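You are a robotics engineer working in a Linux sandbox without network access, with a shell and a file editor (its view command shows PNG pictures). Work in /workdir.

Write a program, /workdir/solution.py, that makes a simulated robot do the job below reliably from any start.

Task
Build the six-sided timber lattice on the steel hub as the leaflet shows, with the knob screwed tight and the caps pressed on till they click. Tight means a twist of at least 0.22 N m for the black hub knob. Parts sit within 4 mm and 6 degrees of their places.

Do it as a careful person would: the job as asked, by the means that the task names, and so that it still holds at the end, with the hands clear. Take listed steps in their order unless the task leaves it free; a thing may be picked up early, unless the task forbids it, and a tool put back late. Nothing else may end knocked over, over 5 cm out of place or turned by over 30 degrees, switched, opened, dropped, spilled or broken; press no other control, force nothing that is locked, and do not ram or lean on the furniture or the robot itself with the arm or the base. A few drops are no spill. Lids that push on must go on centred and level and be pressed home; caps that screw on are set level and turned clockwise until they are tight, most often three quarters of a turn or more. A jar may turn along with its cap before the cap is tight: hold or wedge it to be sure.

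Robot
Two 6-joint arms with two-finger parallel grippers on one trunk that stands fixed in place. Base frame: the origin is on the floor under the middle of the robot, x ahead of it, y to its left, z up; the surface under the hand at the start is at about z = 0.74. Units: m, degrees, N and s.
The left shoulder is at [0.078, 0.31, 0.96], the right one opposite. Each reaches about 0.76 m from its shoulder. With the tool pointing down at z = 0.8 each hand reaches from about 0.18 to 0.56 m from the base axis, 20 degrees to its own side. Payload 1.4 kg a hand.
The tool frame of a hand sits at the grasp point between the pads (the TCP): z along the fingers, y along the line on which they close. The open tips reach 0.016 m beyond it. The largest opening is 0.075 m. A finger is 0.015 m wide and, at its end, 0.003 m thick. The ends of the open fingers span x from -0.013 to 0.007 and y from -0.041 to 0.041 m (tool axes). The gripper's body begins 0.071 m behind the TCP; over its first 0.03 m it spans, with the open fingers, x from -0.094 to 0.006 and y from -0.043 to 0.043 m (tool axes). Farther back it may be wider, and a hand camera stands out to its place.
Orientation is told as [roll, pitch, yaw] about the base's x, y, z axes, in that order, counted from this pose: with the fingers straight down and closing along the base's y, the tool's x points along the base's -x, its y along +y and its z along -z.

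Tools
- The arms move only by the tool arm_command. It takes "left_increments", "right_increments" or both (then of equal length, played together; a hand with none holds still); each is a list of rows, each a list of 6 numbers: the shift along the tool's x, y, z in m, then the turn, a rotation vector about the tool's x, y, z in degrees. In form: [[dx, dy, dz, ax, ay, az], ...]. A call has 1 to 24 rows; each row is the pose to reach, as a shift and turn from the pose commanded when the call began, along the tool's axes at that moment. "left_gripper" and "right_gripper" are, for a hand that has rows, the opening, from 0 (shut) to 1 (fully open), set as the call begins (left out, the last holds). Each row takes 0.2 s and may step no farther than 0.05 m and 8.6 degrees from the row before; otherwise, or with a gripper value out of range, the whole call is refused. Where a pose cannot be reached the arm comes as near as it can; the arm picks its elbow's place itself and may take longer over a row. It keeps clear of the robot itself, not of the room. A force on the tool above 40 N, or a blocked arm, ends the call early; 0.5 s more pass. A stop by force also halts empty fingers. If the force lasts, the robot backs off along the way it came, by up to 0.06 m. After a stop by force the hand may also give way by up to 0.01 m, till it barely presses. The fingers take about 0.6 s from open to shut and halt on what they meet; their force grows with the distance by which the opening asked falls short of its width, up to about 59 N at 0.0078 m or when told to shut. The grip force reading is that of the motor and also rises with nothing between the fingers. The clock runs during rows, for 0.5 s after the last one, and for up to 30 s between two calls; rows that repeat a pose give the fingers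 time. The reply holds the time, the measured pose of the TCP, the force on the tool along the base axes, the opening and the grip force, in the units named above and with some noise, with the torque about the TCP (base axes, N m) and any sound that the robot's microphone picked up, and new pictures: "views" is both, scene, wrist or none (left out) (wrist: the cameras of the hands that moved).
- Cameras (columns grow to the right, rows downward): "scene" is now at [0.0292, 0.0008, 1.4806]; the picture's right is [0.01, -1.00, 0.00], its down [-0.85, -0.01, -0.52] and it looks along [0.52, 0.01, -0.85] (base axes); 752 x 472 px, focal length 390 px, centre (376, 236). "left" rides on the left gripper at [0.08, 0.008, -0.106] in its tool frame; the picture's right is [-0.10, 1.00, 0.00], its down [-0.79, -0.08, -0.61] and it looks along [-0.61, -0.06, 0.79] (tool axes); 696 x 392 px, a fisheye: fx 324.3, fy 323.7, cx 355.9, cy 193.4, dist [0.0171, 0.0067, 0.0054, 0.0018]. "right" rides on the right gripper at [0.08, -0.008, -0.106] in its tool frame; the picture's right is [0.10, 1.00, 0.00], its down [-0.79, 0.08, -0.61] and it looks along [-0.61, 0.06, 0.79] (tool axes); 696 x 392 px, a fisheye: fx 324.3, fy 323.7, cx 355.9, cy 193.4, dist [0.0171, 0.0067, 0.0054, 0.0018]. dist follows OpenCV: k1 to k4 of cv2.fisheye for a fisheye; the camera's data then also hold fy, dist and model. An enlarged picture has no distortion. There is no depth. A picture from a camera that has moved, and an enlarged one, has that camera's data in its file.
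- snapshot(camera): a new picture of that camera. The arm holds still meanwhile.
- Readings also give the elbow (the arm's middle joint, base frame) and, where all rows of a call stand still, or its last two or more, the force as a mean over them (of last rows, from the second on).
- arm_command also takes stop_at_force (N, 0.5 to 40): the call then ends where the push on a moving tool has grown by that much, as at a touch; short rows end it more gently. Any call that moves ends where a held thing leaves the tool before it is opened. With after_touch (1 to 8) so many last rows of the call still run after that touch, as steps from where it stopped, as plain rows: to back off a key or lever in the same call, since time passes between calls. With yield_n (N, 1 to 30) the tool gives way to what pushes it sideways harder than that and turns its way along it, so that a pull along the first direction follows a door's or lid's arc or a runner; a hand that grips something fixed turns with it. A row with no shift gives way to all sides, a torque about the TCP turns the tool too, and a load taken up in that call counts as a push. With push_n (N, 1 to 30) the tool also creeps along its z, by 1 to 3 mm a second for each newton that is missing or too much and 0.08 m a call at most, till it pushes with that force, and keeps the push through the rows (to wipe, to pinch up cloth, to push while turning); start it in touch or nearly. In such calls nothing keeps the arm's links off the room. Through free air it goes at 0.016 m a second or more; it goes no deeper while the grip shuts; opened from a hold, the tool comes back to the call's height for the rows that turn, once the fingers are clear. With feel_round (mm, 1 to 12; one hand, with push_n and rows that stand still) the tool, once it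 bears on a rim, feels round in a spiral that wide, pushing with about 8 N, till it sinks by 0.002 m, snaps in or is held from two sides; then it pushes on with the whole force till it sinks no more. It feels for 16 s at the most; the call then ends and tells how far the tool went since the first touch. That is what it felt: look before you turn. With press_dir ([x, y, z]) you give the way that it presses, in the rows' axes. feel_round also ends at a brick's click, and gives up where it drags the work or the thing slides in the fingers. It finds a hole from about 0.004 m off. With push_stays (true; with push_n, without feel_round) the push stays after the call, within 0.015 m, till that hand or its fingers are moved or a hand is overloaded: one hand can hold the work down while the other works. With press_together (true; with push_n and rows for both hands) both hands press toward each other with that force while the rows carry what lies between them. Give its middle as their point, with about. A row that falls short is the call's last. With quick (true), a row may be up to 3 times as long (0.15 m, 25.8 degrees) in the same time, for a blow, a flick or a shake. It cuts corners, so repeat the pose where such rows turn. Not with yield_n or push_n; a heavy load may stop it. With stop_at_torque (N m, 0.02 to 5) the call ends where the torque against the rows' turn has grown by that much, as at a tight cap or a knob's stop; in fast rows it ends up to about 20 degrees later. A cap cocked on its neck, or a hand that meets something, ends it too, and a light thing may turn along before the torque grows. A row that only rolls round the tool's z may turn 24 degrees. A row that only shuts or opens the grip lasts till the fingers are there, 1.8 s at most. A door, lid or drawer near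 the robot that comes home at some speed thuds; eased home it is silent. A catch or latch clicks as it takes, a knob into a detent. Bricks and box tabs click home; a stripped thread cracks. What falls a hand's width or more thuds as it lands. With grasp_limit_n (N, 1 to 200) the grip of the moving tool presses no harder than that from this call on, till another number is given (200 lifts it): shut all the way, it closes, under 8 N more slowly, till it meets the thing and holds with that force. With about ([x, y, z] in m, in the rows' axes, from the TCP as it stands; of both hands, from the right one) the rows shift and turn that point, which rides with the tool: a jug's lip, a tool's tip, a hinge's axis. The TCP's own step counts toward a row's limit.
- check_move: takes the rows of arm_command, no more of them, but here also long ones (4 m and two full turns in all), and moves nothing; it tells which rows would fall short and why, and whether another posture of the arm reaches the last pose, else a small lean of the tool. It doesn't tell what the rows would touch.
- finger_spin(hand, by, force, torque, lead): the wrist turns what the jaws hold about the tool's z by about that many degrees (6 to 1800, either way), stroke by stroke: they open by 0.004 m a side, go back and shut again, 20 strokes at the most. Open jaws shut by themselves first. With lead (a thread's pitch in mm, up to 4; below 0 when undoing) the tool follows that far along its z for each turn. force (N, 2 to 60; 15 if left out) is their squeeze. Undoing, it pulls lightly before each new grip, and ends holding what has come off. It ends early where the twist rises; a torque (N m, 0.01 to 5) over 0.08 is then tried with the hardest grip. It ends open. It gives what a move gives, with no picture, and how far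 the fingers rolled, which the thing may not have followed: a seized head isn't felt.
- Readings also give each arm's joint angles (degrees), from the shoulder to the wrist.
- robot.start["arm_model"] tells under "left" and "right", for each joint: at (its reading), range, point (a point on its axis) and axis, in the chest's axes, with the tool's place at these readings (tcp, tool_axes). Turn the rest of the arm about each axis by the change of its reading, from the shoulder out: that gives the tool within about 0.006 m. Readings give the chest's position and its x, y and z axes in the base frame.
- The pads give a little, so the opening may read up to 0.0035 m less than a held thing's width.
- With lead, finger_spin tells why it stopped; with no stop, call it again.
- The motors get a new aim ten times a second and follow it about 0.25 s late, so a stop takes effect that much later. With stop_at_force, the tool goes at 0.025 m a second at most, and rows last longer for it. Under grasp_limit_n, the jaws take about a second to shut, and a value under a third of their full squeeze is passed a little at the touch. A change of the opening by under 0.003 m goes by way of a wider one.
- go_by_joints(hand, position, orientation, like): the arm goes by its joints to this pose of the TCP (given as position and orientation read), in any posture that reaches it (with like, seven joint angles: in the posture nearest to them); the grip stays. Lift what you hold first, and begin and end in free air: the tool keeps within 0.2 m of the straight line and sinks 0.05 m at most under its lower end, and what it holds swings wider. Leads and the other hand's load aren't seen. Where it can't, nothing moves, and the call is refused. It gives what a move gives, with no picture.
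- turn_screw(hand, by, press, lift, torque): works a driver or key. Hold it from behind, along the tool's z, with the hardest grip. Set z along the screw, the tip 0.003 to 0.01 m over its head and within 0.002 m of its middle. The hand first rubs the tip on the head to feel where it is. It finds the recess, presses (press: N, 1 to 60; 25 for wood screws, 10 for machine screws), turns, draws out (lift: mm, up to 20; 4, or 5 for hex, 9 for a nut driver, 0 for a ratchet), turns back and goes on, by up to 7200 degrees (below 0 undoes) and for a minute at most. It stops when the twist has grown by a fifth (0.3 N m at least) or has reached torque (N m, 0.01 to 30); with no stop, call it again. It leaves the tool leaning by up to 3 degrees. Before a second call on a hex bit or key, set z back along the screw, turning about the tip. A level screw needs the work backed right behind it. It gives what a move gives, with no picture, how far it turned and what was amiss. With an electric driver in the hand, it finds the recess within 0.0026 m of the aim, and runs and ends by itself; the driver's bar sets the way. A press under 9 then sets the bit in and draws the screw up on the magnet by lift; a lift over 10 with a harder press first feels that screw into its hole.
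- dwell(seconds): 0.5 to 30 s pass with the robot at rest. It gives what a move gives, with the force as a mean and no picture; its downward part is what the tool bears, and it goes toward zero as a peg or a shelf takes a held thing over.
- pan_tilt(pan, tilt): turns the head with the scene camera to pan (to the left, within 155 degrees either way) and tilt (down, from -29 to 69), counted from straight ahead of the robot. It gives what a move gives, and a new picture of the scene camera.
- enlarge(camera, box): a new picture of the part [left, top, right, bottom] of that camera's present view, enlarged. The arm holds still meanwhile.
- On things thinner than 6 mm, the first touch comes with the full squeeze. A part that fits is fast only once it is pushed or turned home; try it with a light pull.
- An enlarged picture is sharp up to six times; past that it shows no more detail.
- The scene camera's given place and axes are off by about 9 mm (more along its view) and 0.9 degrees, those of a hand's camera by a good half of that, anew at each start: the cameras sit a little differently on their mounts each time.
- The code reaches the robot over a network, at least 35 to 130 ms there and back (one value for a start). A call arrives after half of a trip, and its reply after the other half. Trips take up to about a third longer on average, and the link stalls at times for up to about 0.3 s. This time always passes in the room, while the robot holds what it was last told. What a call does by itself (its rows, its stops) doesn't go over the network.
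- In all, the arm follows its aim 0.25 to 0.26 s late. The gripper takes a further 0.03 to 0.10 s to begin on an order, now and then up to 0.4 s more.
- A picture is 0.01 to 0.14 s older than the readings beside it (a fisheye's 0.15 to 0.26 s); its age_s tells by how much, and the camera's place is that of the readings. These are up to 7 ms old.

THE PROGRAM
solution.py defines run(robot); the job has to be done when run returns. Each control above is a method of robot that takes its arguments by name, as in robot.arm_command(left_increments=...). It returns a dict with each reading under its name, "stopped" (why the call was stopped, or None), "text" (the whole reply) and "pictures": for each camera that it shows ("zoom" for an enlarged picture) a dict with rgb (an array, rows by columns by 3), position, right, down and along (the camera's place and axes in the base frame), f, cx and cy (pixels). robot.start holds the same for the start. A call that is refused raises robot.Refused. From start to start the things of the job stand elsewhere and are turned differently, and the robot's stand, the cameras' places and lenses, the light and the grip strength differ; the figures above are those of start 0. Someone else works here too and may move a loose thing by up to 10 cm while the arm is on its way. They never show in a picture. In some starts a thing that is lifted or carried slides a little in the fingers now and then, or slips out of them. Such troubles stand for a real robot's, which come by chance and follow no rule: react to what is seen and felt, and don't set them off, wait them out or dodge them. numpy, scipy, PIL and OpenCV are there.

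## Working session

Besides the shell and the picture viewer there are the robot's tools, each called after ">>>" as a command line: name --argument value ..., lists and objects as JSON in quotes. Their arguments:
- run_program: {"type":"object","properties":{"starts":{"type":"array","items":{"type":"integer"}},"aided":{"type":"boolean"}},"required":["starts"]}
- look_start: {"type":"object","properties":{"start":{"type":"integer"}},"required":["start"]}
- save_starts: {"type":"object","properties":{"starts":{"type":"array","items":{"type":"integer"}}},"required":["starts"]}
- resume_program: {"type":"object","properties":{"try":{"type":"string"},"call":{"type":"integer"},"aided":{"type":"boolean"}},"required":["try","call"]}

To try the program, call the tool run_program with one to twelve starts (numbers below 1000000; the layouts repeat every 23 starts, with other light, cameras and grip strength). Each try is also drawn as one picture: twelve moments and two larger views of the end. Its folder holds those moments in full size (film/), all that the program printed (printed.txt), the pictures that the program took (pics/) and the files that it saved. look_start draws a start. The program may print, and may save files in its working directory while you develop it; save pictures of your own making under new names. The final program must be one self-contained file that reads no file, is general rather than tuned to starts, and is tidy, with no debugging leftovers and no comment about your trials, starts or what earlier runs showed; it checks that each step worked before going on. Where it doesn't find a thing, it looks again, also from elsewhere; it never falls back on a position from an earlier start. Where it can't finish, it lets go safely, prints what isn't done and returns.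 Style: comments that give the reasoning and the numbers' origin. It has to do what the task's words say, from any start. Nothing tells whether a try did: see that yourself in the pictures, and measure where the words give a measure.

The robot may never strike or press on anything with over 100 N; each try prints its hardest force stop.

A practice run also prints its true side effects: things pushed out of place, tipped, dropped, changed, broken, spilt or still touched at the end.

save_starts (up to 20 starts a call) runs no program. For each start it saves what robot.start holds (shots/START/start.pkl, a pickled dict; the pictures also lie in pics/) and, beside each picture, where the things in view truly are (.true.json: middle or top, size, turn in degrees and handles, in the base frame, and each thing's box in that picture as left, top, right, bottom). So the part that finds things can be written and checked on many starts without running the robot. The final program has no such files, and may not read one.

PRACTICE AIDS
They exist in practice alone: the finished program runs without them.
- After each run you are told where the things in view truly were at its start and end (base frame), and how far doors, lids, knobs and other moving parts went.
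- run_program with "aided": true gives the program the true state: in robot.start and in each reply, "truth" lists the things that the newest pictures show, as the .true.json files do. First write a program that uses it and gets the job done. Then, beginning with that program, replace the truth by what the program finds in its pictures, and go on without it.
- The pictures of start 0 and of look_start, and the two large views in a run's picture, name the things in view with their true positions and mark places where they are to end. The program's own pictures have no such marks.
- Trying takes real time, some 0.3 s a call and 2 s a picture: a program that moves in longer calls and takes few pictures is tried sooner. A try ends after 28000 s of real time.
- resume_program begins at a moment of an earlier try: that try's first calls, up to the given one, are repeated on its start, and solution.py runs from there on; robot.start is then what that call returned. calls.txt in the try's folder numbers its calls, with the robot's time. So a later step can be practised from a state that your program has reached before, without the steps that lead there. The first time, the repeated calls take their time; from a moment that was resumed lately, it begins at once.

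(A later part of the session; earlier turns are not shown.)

View /tmp/m.png

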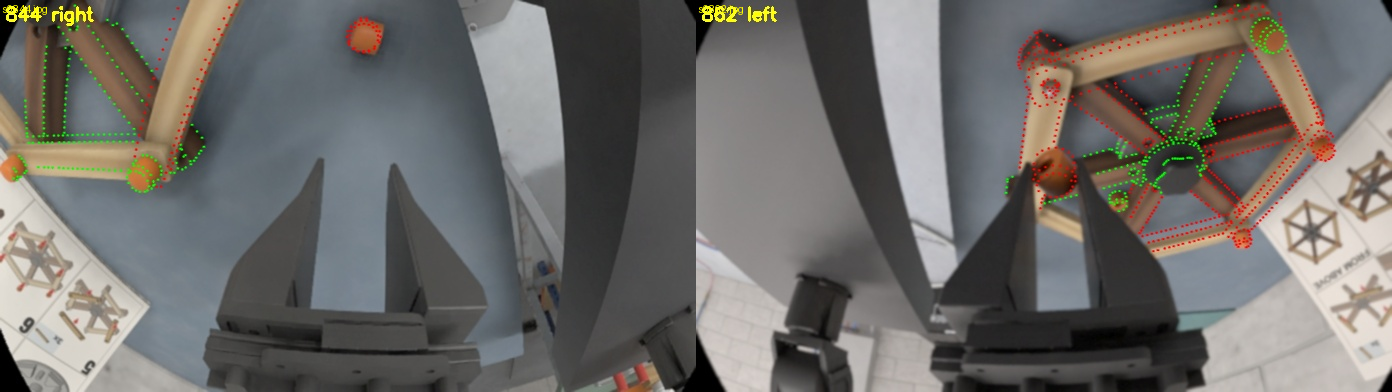

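```bash
cd /workdir; wc -l src/*.py dev/*.py | tail -40; cat src/a00*.py src/a10*.py src/a20*.py
```

```text
    50 dev/ba.py
    60 dev/ba2.py
    62 dev/base0.py
    36 dev/e1.py
    32 dev/e2.py
    36 dev/e3.py
    31 dev/e4.py
    26 dev/e5.py
    18 dev/e6.py
     4 dev/ed.py
    31 dev/em.py
    15 dev/ev.py
    53 dev/fake.py
   106 dev/harness.py
    43 dev/lib.py
    10 dev/m1.py
    10 dev/main.py
    16 dev/mk_off.py
    11 dev/mont.py
    14 dev/names.py
    21 dev/off.py
     7 dev/p00_head.py
   175 dev/p10_geom.py
   126 dev/p12_view.py
    29 dev/p14_arm.py
    40 dev/rp.py
    65 dev/shapes_fit.py
     7 dev/st.py
     5 dev/t1.py
     5 dev/t9.py
    44 dev/t_body.py
    19 dev/t_cal.py
    21 dev/t_far.py
    23 dev/t_fing.py
    62 dev/t_fing2.py
    25 dev/t_knob.py
    21 dev/t_plan.py
    28 dev/t_surv.py
    12 dev/t_tone.py
  3710 total
import contextlib
import itertools

import cv2
import numpy as np
from scipy import ndimage
from scipy.optimize import linear_sum_assignment
from scipy.spatial import ConvexHull
from scipy.spatial.transform import Rotation


# ----------------------------------------------------------------------------
# Poses (4 x 4 matrices)
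# ----------------------------------------------------------------------------

X, Y, UP = np.eye(3)
FINGERS_DOWN = np.diag([-1.0, 1.0, -1.0])   # the tool's axes at roll = pitch = yaw = 0
MM, DEG = 1e-3, np.pi / 180


def pose(rotation=None, position=(0, 0, 0)):
    result = np.eye(4)
    if rotation is not None:
        result[:3, :3] = rotation
    result[:3, 3] = position
    return result


def inverse(T):
    return pose(T[:3, :3].T, -T[:3, :3].T @ T[:3, 3])


def apply(T, points):
    """Points moved by one pose, or by each of a stack of poses."""
    points = np.asarray(points, float)
    origin = T[..., :3, 3] if T.ndim == 2 else T[:, None, :3, 3]
    return points @ np.swapaxes(T[..., :3, :3], -1, -2) + origin


def turn(vector):
    return cv2.Rodrigues(np.asarray(vector, float))[0]


def turn_vector(rotation):
    return Rotation.from_matrix(rotation).as_rotvec()


def flat(x, y, yaw=0.0, z=0.0):
    """A level pose, or a stack of them."""
    x, y, yaw, z = np.broadcast_arrays(x, y, yaw, z)
    result = np.tile(np.eye(4), x.shape + (1, 1))
    result[..., 0, 0] = result[..., 1, 1] = np.cos(yaw)
    result[..., 1, 0], result[..., 0, 1] = np.sin(yaw), -np.sin(yaw)
    result[..., :3, 3] = np.stack([x, y, z], -1)
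    return result


def shift(x=0.0, y=0.0, z=0.0):
    return flat(x, y, 0.0, z)


def spin(angle):
    return flat(0.0, 0.0, angle)


def heading(T):
    return np.arctan2(T[..., 1, 0], T[..., 0, 0])


def lean_of(T):
    return np.arccos(np.clip(T[2, 2], -1, 1))


def wrap(angle, period=2 * np.pi):
    return (angle + period / 2) % period - period / 2


def unit(v):
    v = np.asarray(v, float)
    return v / np.maximum(np.linalg.norm(v, axis=-1, keepdims=True), 1e-12)


def norm(v):
    return np.linalg.norm(v, axis=-1)


def ramp(value, low, high):
    return np.clip((value - low) / (high - low), 0, 1)


def grid(*axes):
    """All combinations of these values, as one array for each axis."""
    return [values.ravel() for values in np.meshgrid(*axes, indexing="ij")]


def stepped(step):
    """The pose of a shift step[:3] and a turn step[3:]."""
    return pose(turn(step[3:]), step[:3])


def step_of(T):
    return np.r_[T[:3, 3], turn_vector(T[:3, :3])]


def between(a, b, part):
    """The pose that far on the straight way from a to b."""
    return a @ stepped(part * step_of(inverse(a) @ b))


def twist(T):
    """Turns a small step along T's own axes into one along and about the base's axes."""
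    result = np.zeros((6, 6))
    result[:3, :3] = result[3:, 3:] = T[:3, :3]
    result[:3, 3:] = np.cross(T[:3, 3], T[:3, :3].T).T
    return result


def spread(shifts, turns):
    """Six standard deviations, given in mm and degrees."""
    return np.r_[np.ones(3) * shifts * MM, np.ones(3) * turns * DEG]


# ----------------------------------------------------------------------------
# Shapes: the edges that a camera can see, and the solids that hide them
# ----------------------------------------------------------------------------

class Shape:
    """Sample points along a thing's edges, each with its tangent and its two faces."""

    SPACING = 2 * MM

    def __init__(self):
        self.samples = []    # rows: point, tangent, normal, normal, weight, toned
        self.rods = []       # upright cylinders, whose outline depends on the view
        self.solids = []     # convex bodies, as planes
        self.corners = []    # the same, as corners
        self.toned = True    # whether what is added now has the thing's main colour

    def line(self, a, b, one, other, weight=1.0, count=None):
        a, b = np.array(a, float), np.array(b, float)
        count = count or max(1, round(norm(b - a) / self.SPACING))
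        for part in (np.arange(count) + 0.75) / (count + 0.5):
            self.samples.append(np.r_[a + part * (b - a), unit(b - a), one, other, weight, self.toned])

    def ring(self, x, y, radius, z, one, other, weight=1.0, count=20, arc=(0, 2 * np.pi)):
        """A level circle; the faces' normals are given as (outward, upward)."""
        for angle in arc[0] + (np.arange(count) + 0.5) / count * (arc[1] - arc[0]):
            out = np.array([np.cos(angle), np.sin(angle), 0])
            self.samples.append(np.r_[np.array([x, y, z]) + radius * out, np.cross(UP, out),
                                      unit(one[0] * out + one[1] * UP),
                                      unit(other[0] * out + other[1] * UP), weight, self.toned])

    def hull(self, corners):
        self.corners.append(np.array(corners, float))
        self.solids.append(np.unique(ConvexHull(corners).equations.round(7), axis=0) * [1, 1, 1, -1])

    def prism(self, outline, bottom, top):
        self.hull([(x, y, z) for x, y in outline for z in (bottom, top)])

    def block(self, x0, x1, half, bottom, top):
        self.prism(itertools.product((x0, x1), (-half, half)), bottom, top)

    def rod(self, x, y, radius, bottom, top, weight=1.0, count=6):
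        angles = np.arange(12) * np.pi / 6
        self.prism(np.c_[x + radius * np.cos(angles), y + radius * np.sin(angles)], bottom, top)
        for part in (np.arange(count) + 0.75) / (count + 0.5):
            self.rods.append([x, y, bottom + part * (top - bottom), radius, weight, self.toned])

    def pin(self, x, y, bottom, top, chamfer, weight=1.0, count=6):
        """A rod with a chamfered end."""
        self.rod(x, y, PIN_RADIUS, bottom, top - chamfer, weight, count)
        self.ring(x, y, PIN_RADIUS, top - chamfer, (1, 0), (1, 1), weight, 16)
        self.ring(x, y, PIN_RADIUS - chamfer, top, (1, 1), (0, 1), weight / 2, 10)

    def done(self):
        self.samples = np.array(self.samples).reshape(-1, 14)
        self.rods = np.array(self.rods).reshape(-1, 6)
        self.fine = np.r_[self.samples[:, 13], np.tile(self.rods[:, 5], 2)] == 0
        corners = np.vstack(self.corners)
        self.points = np.vstack([corners[::1 + len(corners) // 60], self.samples[::6, :3]])
        self.middle = (corners.min(0) + corners.max(0)) / 2
        self.radius = norm(corners - self.middle).max()
        return self

    def edges(self, eye):
        """Points, tangents, outward directions (zero unless the point is on the rim of the
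        main colour), weights and whether they face the eye, all in the thing's own frame."""
        point, tangent, one, other, weight, toned = np.split(self.samples, [3, 6, 9, 12, 13], axis=1)
        sight = unit(eye - point)
        a, b = (one * sight).sum(1), (other * sight).sum(1)
        # Beside a face that is seen edge-on there are two edges in one place.
        facing = np.maximum(a, b) > 0.12
        outward = (one + other) * toned * (np.minimum(a, b) < 0)[:, None]
        toward = eye[:2] - self.rods[:, :2]
        distance = np.maximum(norm(toward), 1e-6)
        half = np.arccos(np.clip(self.rods[:, 3] / distance, 0, 1))
        angle = np.tile(np.arctan2(toward[:, 1], toward[:, 0]), 2) + np.r_[half, -half]
        side = np.c_[np.cos(angle), np.sin(angle), 0 * angle]
        rods = np.tile(self.rods, (2, 1))
        return (np.vstack([point, rods[:, :3] + side * rods[:, 3:4]]),
                np.vstack([tangent, 0 * side + UP]), np.vstack([outward, side * rods[:, 5:]]),
                np.r_[weight[:, 0], rods[:, 4]], np.r_[facing, np.tile(distance > 0.02, 2)])

    def gap(self, points):
        """About how far these points (own frame) are outside the thing; never more than they are."""
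        return np.min([(points @ planes[:, :3].T - planes[:, 3]).max(1) for planes in self.solids], axis=0)

    def hides(self, eye, points, grow):
        """Which of these points (own frame) lie behind the thing, grown by that much."""
        hidden = np.zeros(len(points), bool)
        near = np.flatnonzero(norm(np.cross(unit(points - eye), self.middle - eye)) < self.radius + grow)
        sight = eye - points[near]
        # The first 4 mm don't count: they lie in the point's own countersink or seat.
        first = 4 * MM / norm(sight)
        for planes in self.solids if len(near) else ():
            rate = sight @ planes[:, :3].T
            room = planes[:, 3] + grow - points[near] @ planes[:, :3].T
            limit = room / np.where(np.abs(rate) < 1e-12, 1e-12, rate)
            enter = np.where(rate <= -1e-12, limit, -np.inf).max(1)
            leave = np.where(rate > -1e-12, limit, np.inf).min(1)
            hidden[near] |= np.minimum(leave, 1) > np.maximum(enter, first)
        return hidden


# ----------------------------------------------------------------------------
# The parts. Sizes are measured from enlarged pictures of them; a part's frame
# lies in the middle of its underside, with x along it.
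# ----------------------------------------------------------------------------

TABLE = 0.74
PIN_RADIUS = 4 * MM                                   # pegs, stud and pins alike
HUB_RADIUS, PEG_CIRCLE, PEG_TOP, STUD_TOP = 50 * MM, 37 * MM, 23.4 * MM, 40.3 * MM
SPOKE_HEIGHT, SPOKE_HOLE, SPOKE_PIN, PIN_TOP = 27.5 * MM, -56 * MM, 52 * MM, 59.2 * MM
LATH_HEIGHT, LATH_HOLE = 10.6 * MM, 72.5 * MM
CAP_HEIGHT, CAP_SEAT = 14.8 * MM, 51 * MM             # the latter: a cap's rim over the bench
KNOB_HEIGHT = 24 * MM
SPOKE_CIRCLE = PEG_CIRCLE - SPOKE_HOLE                # the mounted spokes' middles
PIN_CIRCLE = SPOKE_CIRCLE + SPOKE_PIN
LATTICE_RADIUS = 165 * MM


def hub_shape():
    shape, disc, wedge = Shape(), 7.3 * MM, 16.2 * MM
    shape.rod(0, 0, HUB_RADIUS, 0, disc, count=2)
    shape.ring(0, 0, 49.8 * MM, disc, (1, 0), (0, 1), 1, 120)
    shape.toned = False
    shape.rod(0, 0, 9 * MM, disc, PEG_TOP, 0.7)
    shape.ring(0, 0, 9 * MM, PEG_TOP, (1, 0), (0, 1), 1, 28)
    shape.pin(0, 0, PEG_TOP, STUD_TOP, 1 * MM)
    outline = MM * np.array([(26.7, -1.9, 0), (47.05, -13.65, 0), (47.05, 13.65, 0), (26.7, 1.9, 0)])
    for angle in np.arange(6) * 60 * DEG:
        shape.pin(*apply(spin(angle), PEG_CIRCLE * X)[:2], 12 * MM, PEG_TOP, 1.25 * MM, 0.7, 4)
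        corners = apply(spin(angle + 30 * DEG), outline)
        shape.prism(corners[:, :2], disc, wedge)
        for a, b in zip(corners, np.roll(corners, -1, 0)):
            shape.line(a + wedge * UP, b + wedge * UP, UP, unit(np.cross(b - a, UP)))
    return shape.done()


def spoke_shape():
    """A bar, stepped at the hole's end to lie on the hub's disc, with a pin at the other."""
    shape, end, side, top = Shape(), 71 * MM, 11 * MM, SPOKE_HEIGHT
    step, under = -41 * MM, 8.1 * MM
    shape.block(-end, end, side, under, top)
    shape.block(step, end, side, 0, under)
    for way, bottom in ((-1, under), (1, 0)):
        y = way * side
        shape.line((-end, y, top), (end, y, top), UP, way * Y, 1, 50)
        shape.line((step, y, 0), (end, y, 0), -UP, way * Y, 0.5, 35)
        shape.line((-end, y, under), (step, y, under), -UP, way * Y, 0.5, 10)
        shape.line((step, y, 0), (step, y, under), -X, way * Y, 0.5, 3)
        x = way * end
        shape.line((x, -side, top), (x, side, top), UP, way * X)
        shape.line((x, -side, bottom), (x, side, bottom), -UP, way * X, 0.5)
        for across in (-1, 1):
            shape.line((x, across * side, bottom), (x, across * side, top), way * X, across * Y)
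    shape.toned = False
    shape.ring(SPOKE_HOLE, 0, 4.45 * MM, top - 0.5 * MM, (-1, 0.9), (0, 1), 1.2, 24)
    shape.pin(SPOKE_PIN, 0, top, PIN_TOP, 1.6 * MM, 1, 12)
    return shape.done()


def lath_shape():
    """A slat with round corners and a countersunk hole at each end."""
    shape, end, side, corner = Shape(), 86.4 * MM, 12 * MM, 5 * MM
    shape.block(corner / 3 - end, end - corner / 3, side, 0, LATH_HEIGHT)
    for z, up, weight in ((LATH_HEIGHT, 1, 1), (0, -1, 0.5)):
        for way in (-1, 1):
            shape.line((corner - end, way * side, z), (end - corner, way * side, z), up * UP, way * Y, weight, 55)
            shape.line((way * end, corner - side, z), (way * end, side - corner, z), up * UP, way * X, weight)
        for quarter, (x, y) in enumerate(((1, 1), (-1, 1), (-1, -1), (1, -1))):
            shape.ring(x * (end - corner), y * (side - corner), corner, z, (1, 0), (0, up), weight, 4,
                       (quarter * np.pi / 2, (quarter + 1) * np.pi / 2))
    shape.toned = False
    for x in (-LATH_HOLE, LATH_HOLE):
        shape.ring(x, 0, 5.8 * MM, LATH_HEIGHT, (0, 1), (0, 1), 0.6, 24)
        shape.ring(x, 0, 4.5 * MM, LATH_HEIGHT - 1.4 * MM, (-1, 0.9), (-1, 0.9), 1, 24)
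    return shape.done()


def cap_shape():
    shape, radius, shoulder = Shape(), 9.5 * MM, 11.4 * MM
    shape.rod(0, 0, radius, 0, shoulder)
    shape.rod(0, 0, 8 * MM, shoulder, CAP_HEIGHT, count=0)
    shape.ring(0, 0, radius, 0, (1, 0), (0, -1), 0.8, 36)
    shape.ring(0, 0, radius, shoulder, (1, 0), (1, 0.45), 0.5, 36)
    shape.ring(0, 0, 8 * MM, CAP_HEIGHT, (1, 0.45), (0, 1), 1, 36)
    return shape.done()


def knob_shape():
    """A flange, a neck, and a grip with six lobes, one of them along x."""
    shape, radius, flange, under, shoulder = Shape(), 29 * MM, 5 * MM, 14 * MM, 22 * MM
    shape.rod(0, 0, radius, 0, flange, count=1)
    shape.ring(0, 0, radius, 0, (1, 0), (0, -1), 1, 80)
    shape.ring(0, 0, radius, flange, (1, 0), (0, 1), 0.3, 80)
    angles = np.arange(66) * 2 * np.pi / 66
    lobes = apply(spin(angles), [X])[:, 0] * (20.4 + 1.45 * np.cos(6 * angles))[:, None] * MM
    shape.prism(lobes[::11, :2] * 0.99, under, KNOB_HEIGHT - MM)
    shape.toned = False
    for a, b in zip(lobes, np.roll(lobes, -1, 0)):
        out = unit(np.cross(b - a, UP))
        shape.line(a + under * UP, b + under * UP, out, -UP, 0.3)
        shape.line(a + shoulder * UP, b + shoulder * UP, out, unit(out + UP), 0.7)
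    return shape.done()


class Kind:
    """What all parts of one kind share."""

    def __init__(self, name, count, mass, shape, period, core, hem, yaws=(0,)):
        self.name, self.count, self.mass, self.shape = name, count, mass, shape
        self.ways = [spin(yaw * DEG) for yaw in yaws]   # what its colour leaves open
        self.turns = spin(np.arange(0, 359.9 * DEG, period or 15 * DEG))
        self.period = period     # the turn after which it looks the same; 0 if it is round
        self.core = core * MM    # points well inside it
        self.hem = hem * MM      # points round it that it doesn't cover, seen from up to 45 degrees


def box_points(xs, ys, zs):
    return np.transpose(grid(xs, ys, zs)).astype(float)


def circle_points(radius, z, count=12):
    angles = np.arange(count) * 2 * np.pi / count
    return np.c_[radius * np.cos(angles), radius * np.sin(angles), np.full(count, z)]


HUB = Kind("hub", 1, 0.65, hub_shape(), 60 * DEG,
           np.vstack([circle_points(46, 6, 24), circle_points(25, 10)]), circle_points(60, 5, 24),
           yaws=range(0, 60, 12))
SPOKE = Kind("spoke", 6, 0.06, spoke_shape(), 360 * DEG,
             box_points(np.linspace(-67, 67, 9), (-7, 7), (9, 23)),
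             np.vstack([box_points((-60, -20, 20, 60), (-27, 27), (14,)), box_points((-87, 87), (-6, 0, 6), (14,))]),
             yaws=(0, 180))
KNOB = Kind("knob", 1, 0.04, knob_shape(), 60 * DEG,
            np.vstack([circle_points(25, 3, 18), circle_points(12, 12, 6)]), circle_points(40, 8, 18),
            yaws=range(0, 60, 12))
LATH = Kind("lath", 6, 0.025, lath_shape(), 180 * DEG,
            box_points((-82, -58, -40, -20, 0, 20, 40, 58, 82), (-8, 0, 8), (7,)),
            np.vstack([box_points((-70, -25, 25, 70), (-21, 21), (5,)), box_points((-96, 96), (-6, 0, 6), (5,))]))
CAP = Kind("cap", 6, 0.003, cap_shape(), 0,
           np.vstack([circle_points(5, 4, 6), circle_points(5, 11, 6)]), circle_points(18, 7))
KINDS = HUB, SPOKE, KNOB, LATH, CAP
HOLES = {SPOKE: [SPOKE_HOLE * X], KNOB: [0 * X], LATH: [LATH_HOLE * X, -LATH_HOLE * X], CAP: [0 * X]}
```

```bash
cd /workdir; cat src/a25*.py src/a30*.py src/a40*.py
```

```text
# The hand, in its tool frame, from pictures of it and from the data sheet. A finger is a
# triangular plate, upright in front and slanting away behind; y counts from its pad.
FINGER_FRONT = MM * np.array([(6.3, 2.9, 16), (6.4, 5.6, 0), (7.3, 7.7, -14), (6.6, 14.8, -29), (6.9, 21.2, -45)])
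FINGER_BACK = MM * np.array([(-4.8, 0.1, 16), (-11.8, 0, 8), (-19.5, 0.2, 0), (-44, 0.9, -15)])
FINGER_TIP = 16 * MM
FULL_OPENING = 75 * MM


def finger_shape(side):
    shape, mirror = Shape(), np.array([1, side, 1])
    front, back = FINGER_FRONT * mirror, FINGER_BACK * mirror
    tip = front[0] * (1, 0, 1)
    for edge, other in ((front, side * Y - X), (back, 2 * side * Y - X)):
        for a, b in zip(edge, edge[1:]):
            shape.line(a, b, X, other)
    shape.line(tip, front[0], X, UP, 3, 3)
    shape.line(tip, back[0], -side * Y, UP)
    root = MM * mirror * np.array([(6.5, 0, -70), (6.5, 23.5, -52), (6.5, 23.5, -70), (-94, 0, -48), (-94, 23.5, -70)])
    shape.hull(np.vstack([tip, front[:3], back[:3], front[2] * (1, 0, 1)]))
    shape.hull(np.vstack([front[2:], back[2:], front[2] * (1, 0, 1), root]))
    return shape.done()


def palm_shape():
    shape = Shape()
    shape.block(-94 * MM, 8 * MM, 60 * MM, -100 * MM, -58 * MM)
    return shape.done()


FINGERS = [Kind("finger", 2, 0, finger_shape(side), 0, np.zeros(3), np.zeros(3)) for side in (-1, 1)]
PALM = palm_shape()


def hand_points():
    """Points on the hand's outside: x, y, z, and their shift along y for each unit of opening."""
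    depths = np.array([16, 12, 8, 3, -3, -10, -18, -27, -36, -46])
    thickness = np.interp(-depths * MM, -FINGER_FRONT[:, 2], FINGER_FRONT[:, 1]) / MM
    back = np.interp(-depths, (-16, 0, 29, 46), (-7, -26, -64, -94))
    points = [(x, side * y, z, side / 2) for side in (-1, 1) for z, outer, behind in zip(depths, thickness, back)
              for x in (6.5, behind) for y in (0, outer)]
    points += [(x, side * y, z, side / 2) for side in (-1, 1) for x, z in ((0, 16), (-38, -9), (-48, -17), (-58, -25))
               for y in (0, np.interp(-z, -depths, thickness))]
    palm, wrist = box_points((-94, -60, -26, 8), (-60, -30, 0, 30, 60), (-58,)), box_points((-94, 8), (-45, 45), (-100, -170))
    camera = box_points((64, 96), (-26, 0, 26), (-96, -130))
    points += [(*point, 0) for point in np.vstack([palm, wrist, camera])]
    return np.array(points) * (MM, MM, MM, 1)


HAND_POINTS = hand_points()

# ----------------------------------------------------------------------------
# Pictures
# ----------------------------------------------------------------------------

class Picture:
    """A picture with its lens; the pose is the one that the robot reports."""

    def __init__(self, data):
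        self.height, self.width = data["rgb"].shape[:2]
        self.focal = np.array([data["f"], data.get("fy", data["f"])])
        self.dist = np.array(data["dist"]) if data.get("model") == "fisheye" else None
        # The centre is told from the picture's corner, and pixels are indexed by their middles.
        self.centre = np.array([data["cx"], data["cy"]]) - 0.5
        u, _, vt = np.linalg.svd(np.c_[data["right"], data["down"], data["along"]])
        self.pose = pose(u @ vt, data["position"])
        self.colour = cv2.GaussianBlur(data["rgb"].astype(np.float32), (0, 0), 0.8)
        # Ratios of the channels hardly change with shade, and a colour cast only shifts them.
        red, green, blue = cv2.split(np.log(self.colour + 6))
        self.hues = np.dstack([red - blue, green - (red + blue) / 2, (red + green + blue) / 3])
        self.tones = {}

    def bend(self, angle):
        return angle * (1 + sum(k * angle ** (2 * i + 2) for i, k in enumerate(self.dist)))

    def project(self, points):
        """Pixels of points given in the camera's frame."""
        if self.dist is None:
            plane = points[..., :2] / np.maximum(points[..., 2:], 1e-3)
        else:
            off = np.maximum(norm(points[..., :2])[..., None], 1e-9)
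            plane = points[..., :2] / off * self.bend(np.arctan2(off, points[..., 2:]))
        return plane * self.focal + self.centre

    def ground(self, camera, pixels, height=TABLE):
        """Where these pixels' rays meet a level plane (very far off, if they don't)."""
        plane = (np.asarray(pixels, float) - self.centre) / self.focal
        depth = np.ones_like(plane[..., :1])
        if self.dist is not None:
            bent = np.maximum(norm(plane)[..., None], 1e-9)
            angle = bent.copy()
            for _ in range(8):
                angle -= 0.9 * (self.bend(angle) - bent)
            plane, depth = plane / bent * np.sin(angle), np.cos(angle)
        rays = np.concatenate([plane, depth], -1) @ camera[:3, :3].T
        return camera[:3, 3] + rays * (height - camera[2, 3]) / np.minimum(rays[..., 2:], -1e-3)

    def inside(self, pixels, margin=3):
        good = ((pixels >= margin) & (pixels < np.array([self.width, self.height]) - margin)).all(-1)
        if self.dist is not None:   # the fisheye's corners may be black from 1.1 focal lengths
            good &= norm((pixels - self.centre) / self.focal) < 1.06
        return good

    def sample(self, image, pixels):
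        """The image at a 2-dimensional array of pixels."""
        pixels = np.asarray(pixels, np.float32)
        return np.concatenate([cv2.remap(image, rows, None, cv2.INTER_LINEAR, borderMode=cv2.BORDER_REPLICATE)
                               for rows in np.array_split(pixels, 1 + len(pixels) // 30000)])

    def bench_hues(self, camera, known):
        """The bench's colour: that of the bluest of what lies at its height in front of the robot."""
        hues = self.hues[2::5, 2::5].reshape(-1, 3)
        if known is None:
            rows, columns = grid(np.arange(2, self.height, 5), np.arange(2, self.width, 5))
            x, y, _ = self.ground(camera, np.c_[columns, rows]).T
            hues = hues[(x > 0.3) & (x < 0.8) & (abs(y) < 0.36)]
            return np.median(hues[hues[:, 0] < np.percentile(hues[:, 0], 10) + 0.1], axis=0)
        alike = (abs(hues[:, :2] - known[:2]) < (0.08, 0.05)).all(1)
        return np.r_[known[:2], np.median(hues[alike, 2])] if alike.mean() > 0.03 else known

    def classify(self, bench):
        """Maps, 0 to 1, of where each kind's colour is. Against the blue bench, the first hue
        is 0.2 for all that is grey or black, 0.7 to 0.8 for wood and 1.4 for the caps; the
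        second is 0.07 for the laths, -0.05 for the spokes and 0.15 for the green bench next door."""
        warm, green, light = cv2.split((self.hues - bench).astype(np.float32))
        orange = ramp(warm, 0.92, 1.2)
        wood = ramp(warm, 0.3, 0.55) * (1 - orange)
        pale = wood * ramp(green, -0.02, 0.04)
        grey = ramp(warm, 0.06, 0.15) * ramp(warm, 0.42, 0.28)
        black = grey * ramp(light, -0.1, -0.45)
        self.tones = {"bench": ramp(warm, 0.12, 0.07) * ramp(green, 0.09, 0.05), "hub": grey, "knob": black,
                      "finger": grey * ramp(light, 0.1, -0.2), "spoke": wood - pale, "lath": pale, "cap": orange}

    def tone(self, kind, blur):
        key = kind.name, round(blur * 2)
        if key not in self.tones:
            self.tones[key] = cv2.GaussianBlur(self.tones[kind.name], (0, 0), max(key[1] / 2, 0.5))
        return self.tones[key]


class Outline:
    """The visible edge points of one thing in one picture."""

    def __init__(self, picture, camera, kind, place, others=(), limit=300):
        self.picture, self.kind = picture, kind
        to_camera = inverse(camera) @ place
        eye = inverse(to_camera)[:3, 3]
        point, tangent, outward, weight, good = kind.shape.edges(eye)
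        index = np.flatnonzero(good)
        index = index[~kind.shape.hides(eye, point[index], -0.3 * MM)]
        whole = len(index)
        seen = apply(to_camera, point)
        index = index[(seen[index, 2] > 0.02) & picture.inside(picture.project(seen[index]))]
        for other, where in others if len(index) else ():
            to_other = inverse(where) @ place
            index = index[~other.hides(apply(to_other, eye), apply(to_other, point[index]), 0.7 * MM)]
        self.share = len(index) / max(whole, 1)
        pixel = picture.project(seen[index])
        along = picture.project(apply(to_camera, point[index] + MM * tangent[index])) - pixel
        scale = picture.focal[0] * MM / norm(seen[index])
        # An edge that points at the camera has no direction in the picture, and samples
        # that lie within 2.5 pixels of each other tell the same.
        keep = np.flatnonzero(norm(along) > 0.25 * scale)
        keep = keep[np.sort(np.unique(np.round(pixel[keep] / 2.5) @ (1, 4096), return_index=True)[1])]
        if len(keep) > limit:
            keep = keep[np.linspace(0, len(keep) - 1, limit).astype(int)]
        self.point, self.weight, self.pixel = point[index[keep]], weight[index[keep]], pixel[keep]
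        self.fine = kind.shape.fine[index[keep]]
        self.scale = picture.focal[0] * MM / norm(apply(to_camera, kind.shape.middle))   # pixels a mm
        normal = unit(along[keep]) @ np.array([[0.0, 1.0], [-1.0, 0.0]])
        out = picture.project(apply(to_camera, self.point + MM * outward[index[keep]])) - self.pixel
        out = (out * normal).sum(1)
        self.normal = normal * np.where(out < 0, -1, 1)[:, None]
        self.rim = np.abs(out) > 1e-6
        self.follow(camera, place)

    def __len__(self):
        return len(self.point)

    def follow(self, camera, place):
        """Project the points anew, with their pixels' change for a twist of the thing."""
        points = apply(place, self.point)
        seen = apply(inverse(camera), points)
        self.pixel = self.picture.project(seen)
        moved = self.picture.project(seen[:, None] + 1e-5 * camera[:3, :3])
        rate = np.swapaxes(moved - self.pixel[:, None], 1, 2) / 1e-5
        self.flow = np.concatenate([rate, np.cross(points[:, None], rate)], 2)
        self.across = (self.flow * self.normal[..., None]).sum(1)

    def contrast(self, reach):
        """Across each point, -reach to reach pixels: how steep the picture is, and how much
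        (0 to 1) that looks like this edge."""
        steps = np.arange(-reach - 2, reach + 3)
        along = self.normal @ np.array([[0.0, 1.0], [-1.0, 0.0]])
        line = self.pixel[:, None] + steps[:, None] * self.normal[:, None]
        colour = sum(self.picture.sample(self.picture.colour, line + k * along[:, None]) for k in (-1.2, 0, 1.2)) / 3
        grey, warmth = colour.mean(2), colour[..., 0] - colour[..., 2]
        steep = np.hypot(grey[:, 3:-1] - grey[:, 1:-3], 0.7 * (warmth[:, 3:-1] - warmth[:, 1:-3]))
        # At the rim the thing's colour ends; a shadow's edge or a neighbour's doesn't do that.
        tone = self.picture.sample(self.picture.tone(self.kind, 0.5), line)
        ends = np.where(self.rim[:, None], np.clip(0.7 + 2 * (tone[:, :-4] - tone[:, 4:]), 0.1, 2.5), 1)
        strength = ends * steep / (0.08 * grey[:, 2:-2] + 2.5)
        return steep, strength / (1 + strength)

    def match(self, reach):
        """Find for each point the edge that it most likely is, to a fraction of a pixel."""
        steep, likeness = self.contrast(reach + 1)
        before, here, after = steep[:, :-2], steep[:, 1:-1], steep[:, 2:]
        steps = np.arange(-reach, reach + 1)
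        likeness = likeness[:, 1:-1] * ((here >= before) & (here > after))
        best = (likeness * np.exp(-0.8 * (steps / reach) ** 2)).argmax(1)
        pick = np.arange(len(self)), best
        curve = np.minimum(before[pick] - 2 * here[pick] + after[pick], -1e-6)
        offset = steps[best] + np.clip(0.5 * (before[pick] - after[pick]) / curve, -0.5, 0.5)
        self.target = self.pixel + offset[:, None] * self.normal
        self.trust = ramp(likeness[pick], 0.2, 0.6)

    def misfit(self):
        return ((self.pixel - self.target) * self.normal).sum(1)

    def evidence(self, tolerance):
        """Normal equations for a twist of the thing; far-off points are taken for strays."""
        misfit = self.misfit()
        weight = self.weight * self.trust / (1 + (misfit / tolerance) ** 2) ** 2
        # A point is good to half a pixel, but more than some 100 only repeat each other's errors.
        weight *= 4 / (1 + weight.sum() / 100)
        # Blur and shade shift the whole rim in or out, by some 0.4 pixels: solve for that, too.
        rates = np.c_[self.across, self.rim]
        H, g = rates.T @ (rates * weight[:, None]), rates.T @ (weight * misfit)
        H[6, 6] += 1 / 0.4 ** 2
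        return H[:6, :6] - np.outer(H[:6, 6], H[6, :6]) / H[6, 6], g[:6] - H[:6, 6] * g[6] / H[6, 6]

    def judge(self, place):
        """Quality is the share of the points that lie on edges. Those that tell the place along
        the thing and those that tell it across count apart: a bar's long sides alone prove little.
        Detail counts the points on pins and holes that do, which tell a thing's ends apart."""
        hit = ramp(self.trust, 0, 0.5) * ramp(np.abs(self.misfit()) / max(1, 0.35 * self.scale), 1.6, 0.8)
        tells = self.weight[:, None] * (self.across[:, :3] @ place[:3, :2]) ** 2
        # Where one way is hardly seen, it is judged by all of the points.
        tells += 0.02 * tells.sum(1, keepdims=True)
        self.quality = (hit @ tells / tells.sum(0)).min()
        self.detail = (hit[self.fine].sum() + 2) / (self.fine.sum() + 4)


# ----------------------------------------------------------------------------
# What is known: one Kalman filter over the parts' poses and the errors of arms and cameras
# ----------------------------------------------------------------------------

FREE = 1e3   # a standard deviation that says nothing


class Belief:
    def __init__(self):
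        self.x, self.P = np.zeros(0), np.zeros((0, 0))

    def add(self, sigma):
        """Make room for more unknowns, and tell their indices."""
        old, new = len(self.x), len(sigma)
        self.x, self.P = np.pad(self.x, (0, new)), np.pad(self.P, (0, new))
        index = np.arange(old, old + new)
        self.P[index, index] = np.square(sigma)
        return index

    def fade(self, index, sigma, kept):
        """Let these unknowns drift back toward a fresh draw of that spread."""
        self.x[index] *= kept
        self.P[index] *= kept
        self.P[:, index] *= kept
        self.P[index, index] += (1 - kept ** 2) * np.square(sigma)

    def solve(self, J, H, g, x):
        """The state and covariance after evidence H, g (normal equations) on J x, taken at x."""
        PJ = self.P @ J.T
        gain = np.linalg.solve((np.eye(len(H)) + H @ J @ PJ).T, PJ.T).T
        P = self.P - gain @ H @ PJ.T
        return self.x + gain @ (H @ J @ (x - self.x) - g), (P + P.T) / 2


class Frame:
    """A pose that is uncertain relative to its parent: None (the room), an arm or another frame."""

    def __init__(self, belief, anchor, parent=None, sigma=(0,) * 6):
        self.belief, self.anchor, self.parent = belief, anchor, parent
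< truncated lines 284-291 >
...rn T, J

    @property
    def pose(self):
        return self.locate(self.belief.x)[0]

    @property
    def local(self):
        return self.anchor @ stepped(self.belief.x[self.index])

    def put(self, local, parent, sigma=(0,) * 6):
        """Forget all that was known of this pose."""
        self.anchor, self.parent = local, parent
        self.belief.fade(self.index, 0.0, 0.0)
        self.loosen(sigma, level=True)

    def loosen(self, sigma, level=False, about=(0, 0, 0)):
        """It may have moved by about that much, turning about a point of its own: along its own
        axes, or with level, the base's."""
        self.anchor = self.local
        self.belief.x[self.index] = 0
        axes = twist(pose(self.pose[:3, :3].T if level else None, about))
        self.belief.P[np.ix_(self.index, self.index)] += axes @ np.diag(np.square(sigma)) @ axes.T

    def hand_over(self, parent):
        """Ride on another parent from now on, from the same place and with the same doubts."""
        belief = self.belief
        (T, J), (base, base_J) = self.locate(belief.x), locate(parent, belief.x)
        change = np.eye(len(belief.x))
        change[self.index] = np.linalg.solve(twist(T), J - base_J)
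        belief.P = change @ belief.P @ change.T
        belief.x[self.index] = 0
        self.anchor, self.parent = inverse(base) @ T, parent

    def assume(self, local, sigma):
        """Take it as known, to sigma along local's axes, that the pose on the parent is local."""
        belief = self.belief
        J = np.zeros((6, len(belief.x)))
        J[:, self.index] = np.eye(6)
        H = np.diag(1 / np.square(sigma))
        belief.x, belief.P = belief.solve(J, H, H @ step_of(inverse(local) @ self.local), belief.x)


def locate(frame, x):
    return (np.eye(4), np.zeros((6, len(x)))) if frame is None else frame.locate(x)


class Part(Frame):
    def __init__(self, belief, kind):
        super().__init__(belief, np.eye(4))
        self.kind = kind
        self.known = False   # whether it has been found
        self.seat = None     # its place in the lattice, once it sits there
        self.snags = []      # the arms and grasps with which a move of it has failed


def climb(score, size, rounds, random):
    """Maximise score over a standard normal of that size, by sampling ever closer round the best."""
    mean, root = np.zeros(size), np.eye(size)
    for level in rounds:
        tries = mean + random.standard_normal((min(400 * size, 3000), size)) @ root.T
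        best = tries[np.argsort(0.004 * np.square(tries).sum(1) - score(tries, level))[:15 + 3 * size]]
        mean = best[:8].mean(0)
        root = np.linalg.cholesky(np.atleast_2d(np.cov(best.T)) * 1.5 + 1e-8 * np.eye(size))
    return mean


class Sight:
    """A picture in which things are fitted; what fits goes into the belief."""

    GOOD = 0.5   # true fits have 0.6 to 0.95 of their points on edges, false ones under 0.4

    def __init__(self, picture, camera, things, screens):
        self.picture, self.camera, self.belief = picture, camera, camera.belief
        self.things = things       # all that may be in view
        self.screens = screens     # the frames and shapes of what only hides things
        self.random = np.random.default_rng(0)

    def bodies(self, x):
        """The shape and pose of all that may hide something."""
        shapes = {thing: thing.kind.shape for thing in self.things} | self.screens
        return {frame: (shape, frame.locate(x)[0]) for frame, shape in shapes.items()}

    def outlines(self, things, x):
        camera, bodies = self.camera.locate(x)[0], self.bodies(x)
        return {thing: Outline(self.picture, camera, thing.kind, thing.locate(x)[0],
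                               [body for other, body in bodies.items() if other is not thing])
                for thing in things}

    def lacks(self, part):
        """Whether the part's place is in plain view, and its colour isn't there."""
        camera, points = self.camera.pose, apply(part.pose, part.kind.core)
        seen = apply(inverse(camera), points)
        pixels = self.picture.project(seen)
        clear = (seen[:, 2] > 0.02) & self.picture.inside(pixels)
        for other, (shape, place) in self.bodies(self.belief.x).items():
            if other is not part:
                clear &= ~shape.hides(apply(inverse(place), camera[:3, 3]), apply(inverse(place), points), 2 * MM)
        return clear.mean() > 0.3 and self.picture.sample(self.picture.tone(part.kind, 0.5), pixels[None, clear]).mean() < 0.4

    def visible(self, things):
        """The outlines of those things of which enough should show for a fit."""
        camera = inverse(self.camera.pose)
        ahead = [thing for thing in things if (camera @ thing.pose)[2, 3] > 0]
        return {thing: o for thing, o in self.outlines(ahead, self.belief.x).items() if len(o) >= 20 and o.share > 0.2}

    def follow(self, outlines, x):
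        """Bring the outlines up to this state; tell each thing's twist against the camera."""
        camera, camera_J = self.camera.locate(x)
        rates = []
        for thing, outline in outlines.items():
            place, J = thing.locate(x)
            outline.follow(camera, place)
            rates.append(J - camera_J)
        return rates

    def doubts(self, flow, root):
        """The main ways (columns) in which the state may be off so that it shows in the pixels."""
        _, sizes, ways = np.linalg.svd(flow @ root / np.sqrt(len(flow)), full_matrices=False)
        return root @ ways[:min(9, (sizes > 0.35).sum())].T, norm(sizes)

    def search(self, outlines):
        """A state under which the outlines lie within a pixel or two of where they belong."""
        values, vectors = np.linalg.eigh(self.belief.P)
        root, x = vectors * np.sqrt(np.maximum(values, 0)), self.belief.x
        for coarse in (True, True, False):
            rates = self.follow(outlines, x)
            ways, doubt = self.doubts(np.vstack([o.across @ J for o, J in zip(outlines.values(), rates)]), root)
            if coarse and doubt > 4:
                x = x + ways @ self.by_colour(outlines, [J @ ways for J in rates], doubt)
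                root = root * max(0.2, 3 / doubt)
            elif not coarse and ways.size:
                x = x + ways @ self.by_edges(outlines, [J @ ways for J in rates], doubt)
        return x

    def by_colour(self, outlines, rates, doubt):
        """Slide the rims until each thing's colour is inside of them and not outside."""
        rims = []
        for outline, rate in zip(outlines.values(), rates):
            rim = np.flatnonzero(outline.rim)
            rim = rim[::1 + len(rim) * len(outlines) // 200]
            if len(rim):
                rims.append((outline, rim, (outline.flow[rim] @ rate).reshape(-1, rate.shape[1]).T))

        def score(tries, reach):
            total = np.zeros(len(tries))
            for outline, rim, flow in rims:
                width = min(reach, 8 * outline.scale)   # no part is thinner than 16 mm, as seen
                pixels = outline.pixel[rim] + (tries @ flow).reshape(len(tries), -1, 2)
                tone, step = self.picture.tone(outline.kind, reach * 0.6), width * outline.normal[rim]
                total += (self.picture.sample(tone, pixels - step) - self.picture.sample(tone, pixels + step)).mean(1)
            return total / max(len(rims), 1)

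        return climb(score, rates[0].shape[1], np.geomspace(np.clip(doubt / 2.5, 2.5, 12), 2, 5), self.random)

    def by_edges(self, outlines, rates, doubt):
        """Slide the outlines until most of their points lie on edges."""
        reach = int(np.clip(3.5 * doubt, 4, 16))
        every = 1 + sum(map(len, outlines.values())) // 400
        likeness = np.vstack([outline.contrast(reach)[1] for outline in outlines.values()])[::every]
        across = np.vstack([o.across @ rate for o, rate in zip(outlines.values(), rates)])[::every]
        weight = np.concatenate([outline.weight for outline in outlines.values()])[::every]
        likeness = np.pad(likeness, ((0, 0), (1, 1)), constant_values=0.1)

        def score(tries, blur):
            columns = np.clip(np.rint(tries @ across.T).astype(int) + reach + 1, 0, 2 * reach + 2)
            smooth = ndimage.gaussian_filter1d(likeness, blur, axis=1, mode="nearest")
            return smooth[np.arange(len(weight)), columns] @ weight / weight.sum()

        return climb(score, across.shape[1], (1.2, 0.8, 0.4), self.random)

    def refine(self, outlines, x, reaches):
        """Pull the outlines onto their edges; tell the state and its covariance."""
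        for reach in reaches:
            for step in range(2):
                rates = self.follow(outlines, x)
                H, g = np.zeros((6 * len(rates),) * 2), np.zeros(6 * len(rates))
                for k, (thing, outline) in enumerate(outlines.items()):
                    if step == 0:
                        outline.match(round(reach * max(1, outline.scale / 3)))
                    own_H, own_g = outline.evidence(reach / 2 * max(1, outline.scale / 3))
                    # Lens and model are good to 0.15 % of the distance and 0.2 degrees, no more.
                    place = thing.locate(x)[0]
                    distance = norm(place[:3, 3] - self.camera.locate(x)[0][:3, 3])
                    floor = twist(place) * spread(1.5 * distance, 0.2)
                    damping = np.linalg.inv(np.eye(6) + own_H @ floor @ floor.T)
                    rows = slice(6 * k, 6 * k + 6)
                    H[rows, rows], g[rows] = damping @ own_H, damping @ own_g
                x, P = self.belief.solve(np.vstack(rates), H, g, x)
        self.follow(outlines, x)
        return x, P

    def trial(self, things):
        """Fit these together, and tell the state, its covariance and the outlines that fit."""
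        outlines = {thing: o for thing, o in self.outlines(things, self.belief.x).items() if len(o) >= 10}
        if not outlines:
            return self.belief.x, self.belief.P, {}
        x = self.search(outlines)
        outlines = {thing: o for thing, o in self.outlines(things, x).items() if len(o) >= 10}
        for reaches in ((3, 2.5, 2), (2,), (2,)):
            if not outlines:
                break
            x, P = self.refine(outlines, x, reaches)
            for thing, outline in outlines.items():
                outline.judge(thing.locate(x)[0])
            good = {thing: outline for thing, outline in outlines.items() if outline.quality >= self.GOOD}
            if len(good) == len(outlines):
                return x, P, good
            outlines = good
        return self.belief.x, self.belief.P, {}

    def fit(self, things, least=1):
        """Fit these together; if at least so many fit, believe it and tell which."""
        x, P, good = self.trial(things)
        if len(good) < least:
            return {}
        self.belief.x, self.belief.P = x, P
        return good

    def track(self, things, frame, sigmas, least=1, level=True):
        """Fit these, granting that frame has moved by the first of sigmas that makes them fit."""
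        for sigma in sigmas:
            frame.loosen(np.zeros(6))
            before = self.belief.P.copy()
            frame.loosen(sigma, level)
            good = self.fit(things, least)
            if good:
                return good
            self.belief.P = before
        return {}

    def adopt(self, part, place, angle):
        """Forget where a part was, and take it to lie on the bench where this picture shows it."""
        part.put(place, None, sliding(100, angle))
        belief = self.belief
        camera, camera_J = self.camera.locate(belief.x)
        J = np.linalg.solve(twist(shift(*place[:3, 3])), part.locate(belief.x)[1] - camera_J)[:3]
        ray = unit(place[:3, 3] - camera[:3, 3])
        # Colour alone places a thing to some 3 mm across the line of sight.
        belief.x, belief.P = belief.solve(J, (np.eye(3) - np.outer(ray, ray)) / (3 * MM) ** 2, np.zeros(3), belief.x)

    def identify(self, part, place):
        """Fit a part that was spotted there, each way round that it may lie; tell if one fits."""
        belief, fits = self.belief, []
        before = belief.x, belief.P
        for way in part.kind.ways:
            belief.x, belief.P = before[0].copy(), before[1].copy()
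            self.adopt(part, place @ way, 5 if part.kind.period else 0)
            x, P, good = self.trial([part])
            if good:
                fits.append((good[part].quality + good[part].detail, x, P, part.anchor))
        belief.x, belief.P = before
        if fits:
            _, belief.x, belief.P, part.anchor = max(fits, key=lambda fit: fit[0])
        part.known = bool(fits)
        return part.known

    def spot(self, kind, allowed, count):
        """Up to count places on the bench where the kind's colour fills its shape and ends round it."""
        picture, camera = self.picture, self.camera.pose
        tone = picture.tone(kind, 0.5).copy()

        def erase(shape, place):
            for corners in shape.corners:
                seen = apply(inverse(camera) @ place, corners)
                if seen[:, 2].min() > 0.01:
                    rim = cv2.convexHull(np.rint(picture.project(seen)).astype(np.int32))
                    cv2.fillConvexPoly(tone, rim, 0)
                    cv2.polylines(tone, [rim], True, 0, 2)

        def score(places):
            pixels = picture.project(apply(inverse(camera) @ flat(*places.T, TABLE), np.vstack([kind.core, kind.hem])))
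            tones = picture.sample(tone, pixels) * picture.inside(pixels, 0)
            return tones[:, :len(kind.core)].mean(1) - tones[:, len(kind.core):].mean(1)

        for shape, place in self.bodies(self.belief.x).values():
            erase(shape, place)
        seeds = picture.ground(camera, np.argwhere(tone > 0.5)[:, ::-1], TABLE + kind.core[:, 2].mean())[:, :2]
        seeds = np.unique(np.rint(seeds[allowed(seeds, camera)] / (5 * MM)), axis=0) * 5 * MM
        yaws = np.arange(0, np.pi, 7.5 * DEG) if kind.period >= np.pi else np.zeros(1)
        places, found = np.c_[np.repeat(seeds, len(yaws), 0), np.tile(yaws, len(seeds))], []
        while len(found) < count and len(places):
            scores = score(places)
            best, steps = places[scores.argmax()], np.array([3 * MM, 3 * MM, 4 * DEG * (len(yaws) > 1)])
            if scores.max() < 0.35:
                break
            tries = best + self.random.standard_normal((400, 3)) * steps
            found.append(flat(*tries[np.argsort(-score(tries))[:20]].mean(0), TABLE))
            erase(kind.shape, found[-1])
            places = places[(scores > 0.15) & (norm(places[:, :2] - best[:2]) > 15 * MM)]
        return found


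def sliding(distance, angle):
    """The spread (mm, degrees) of something that stays flat on what it lies on."""
    return spread(np.array([distance, distance, 0]), np.array([0, 0, angle]))
```

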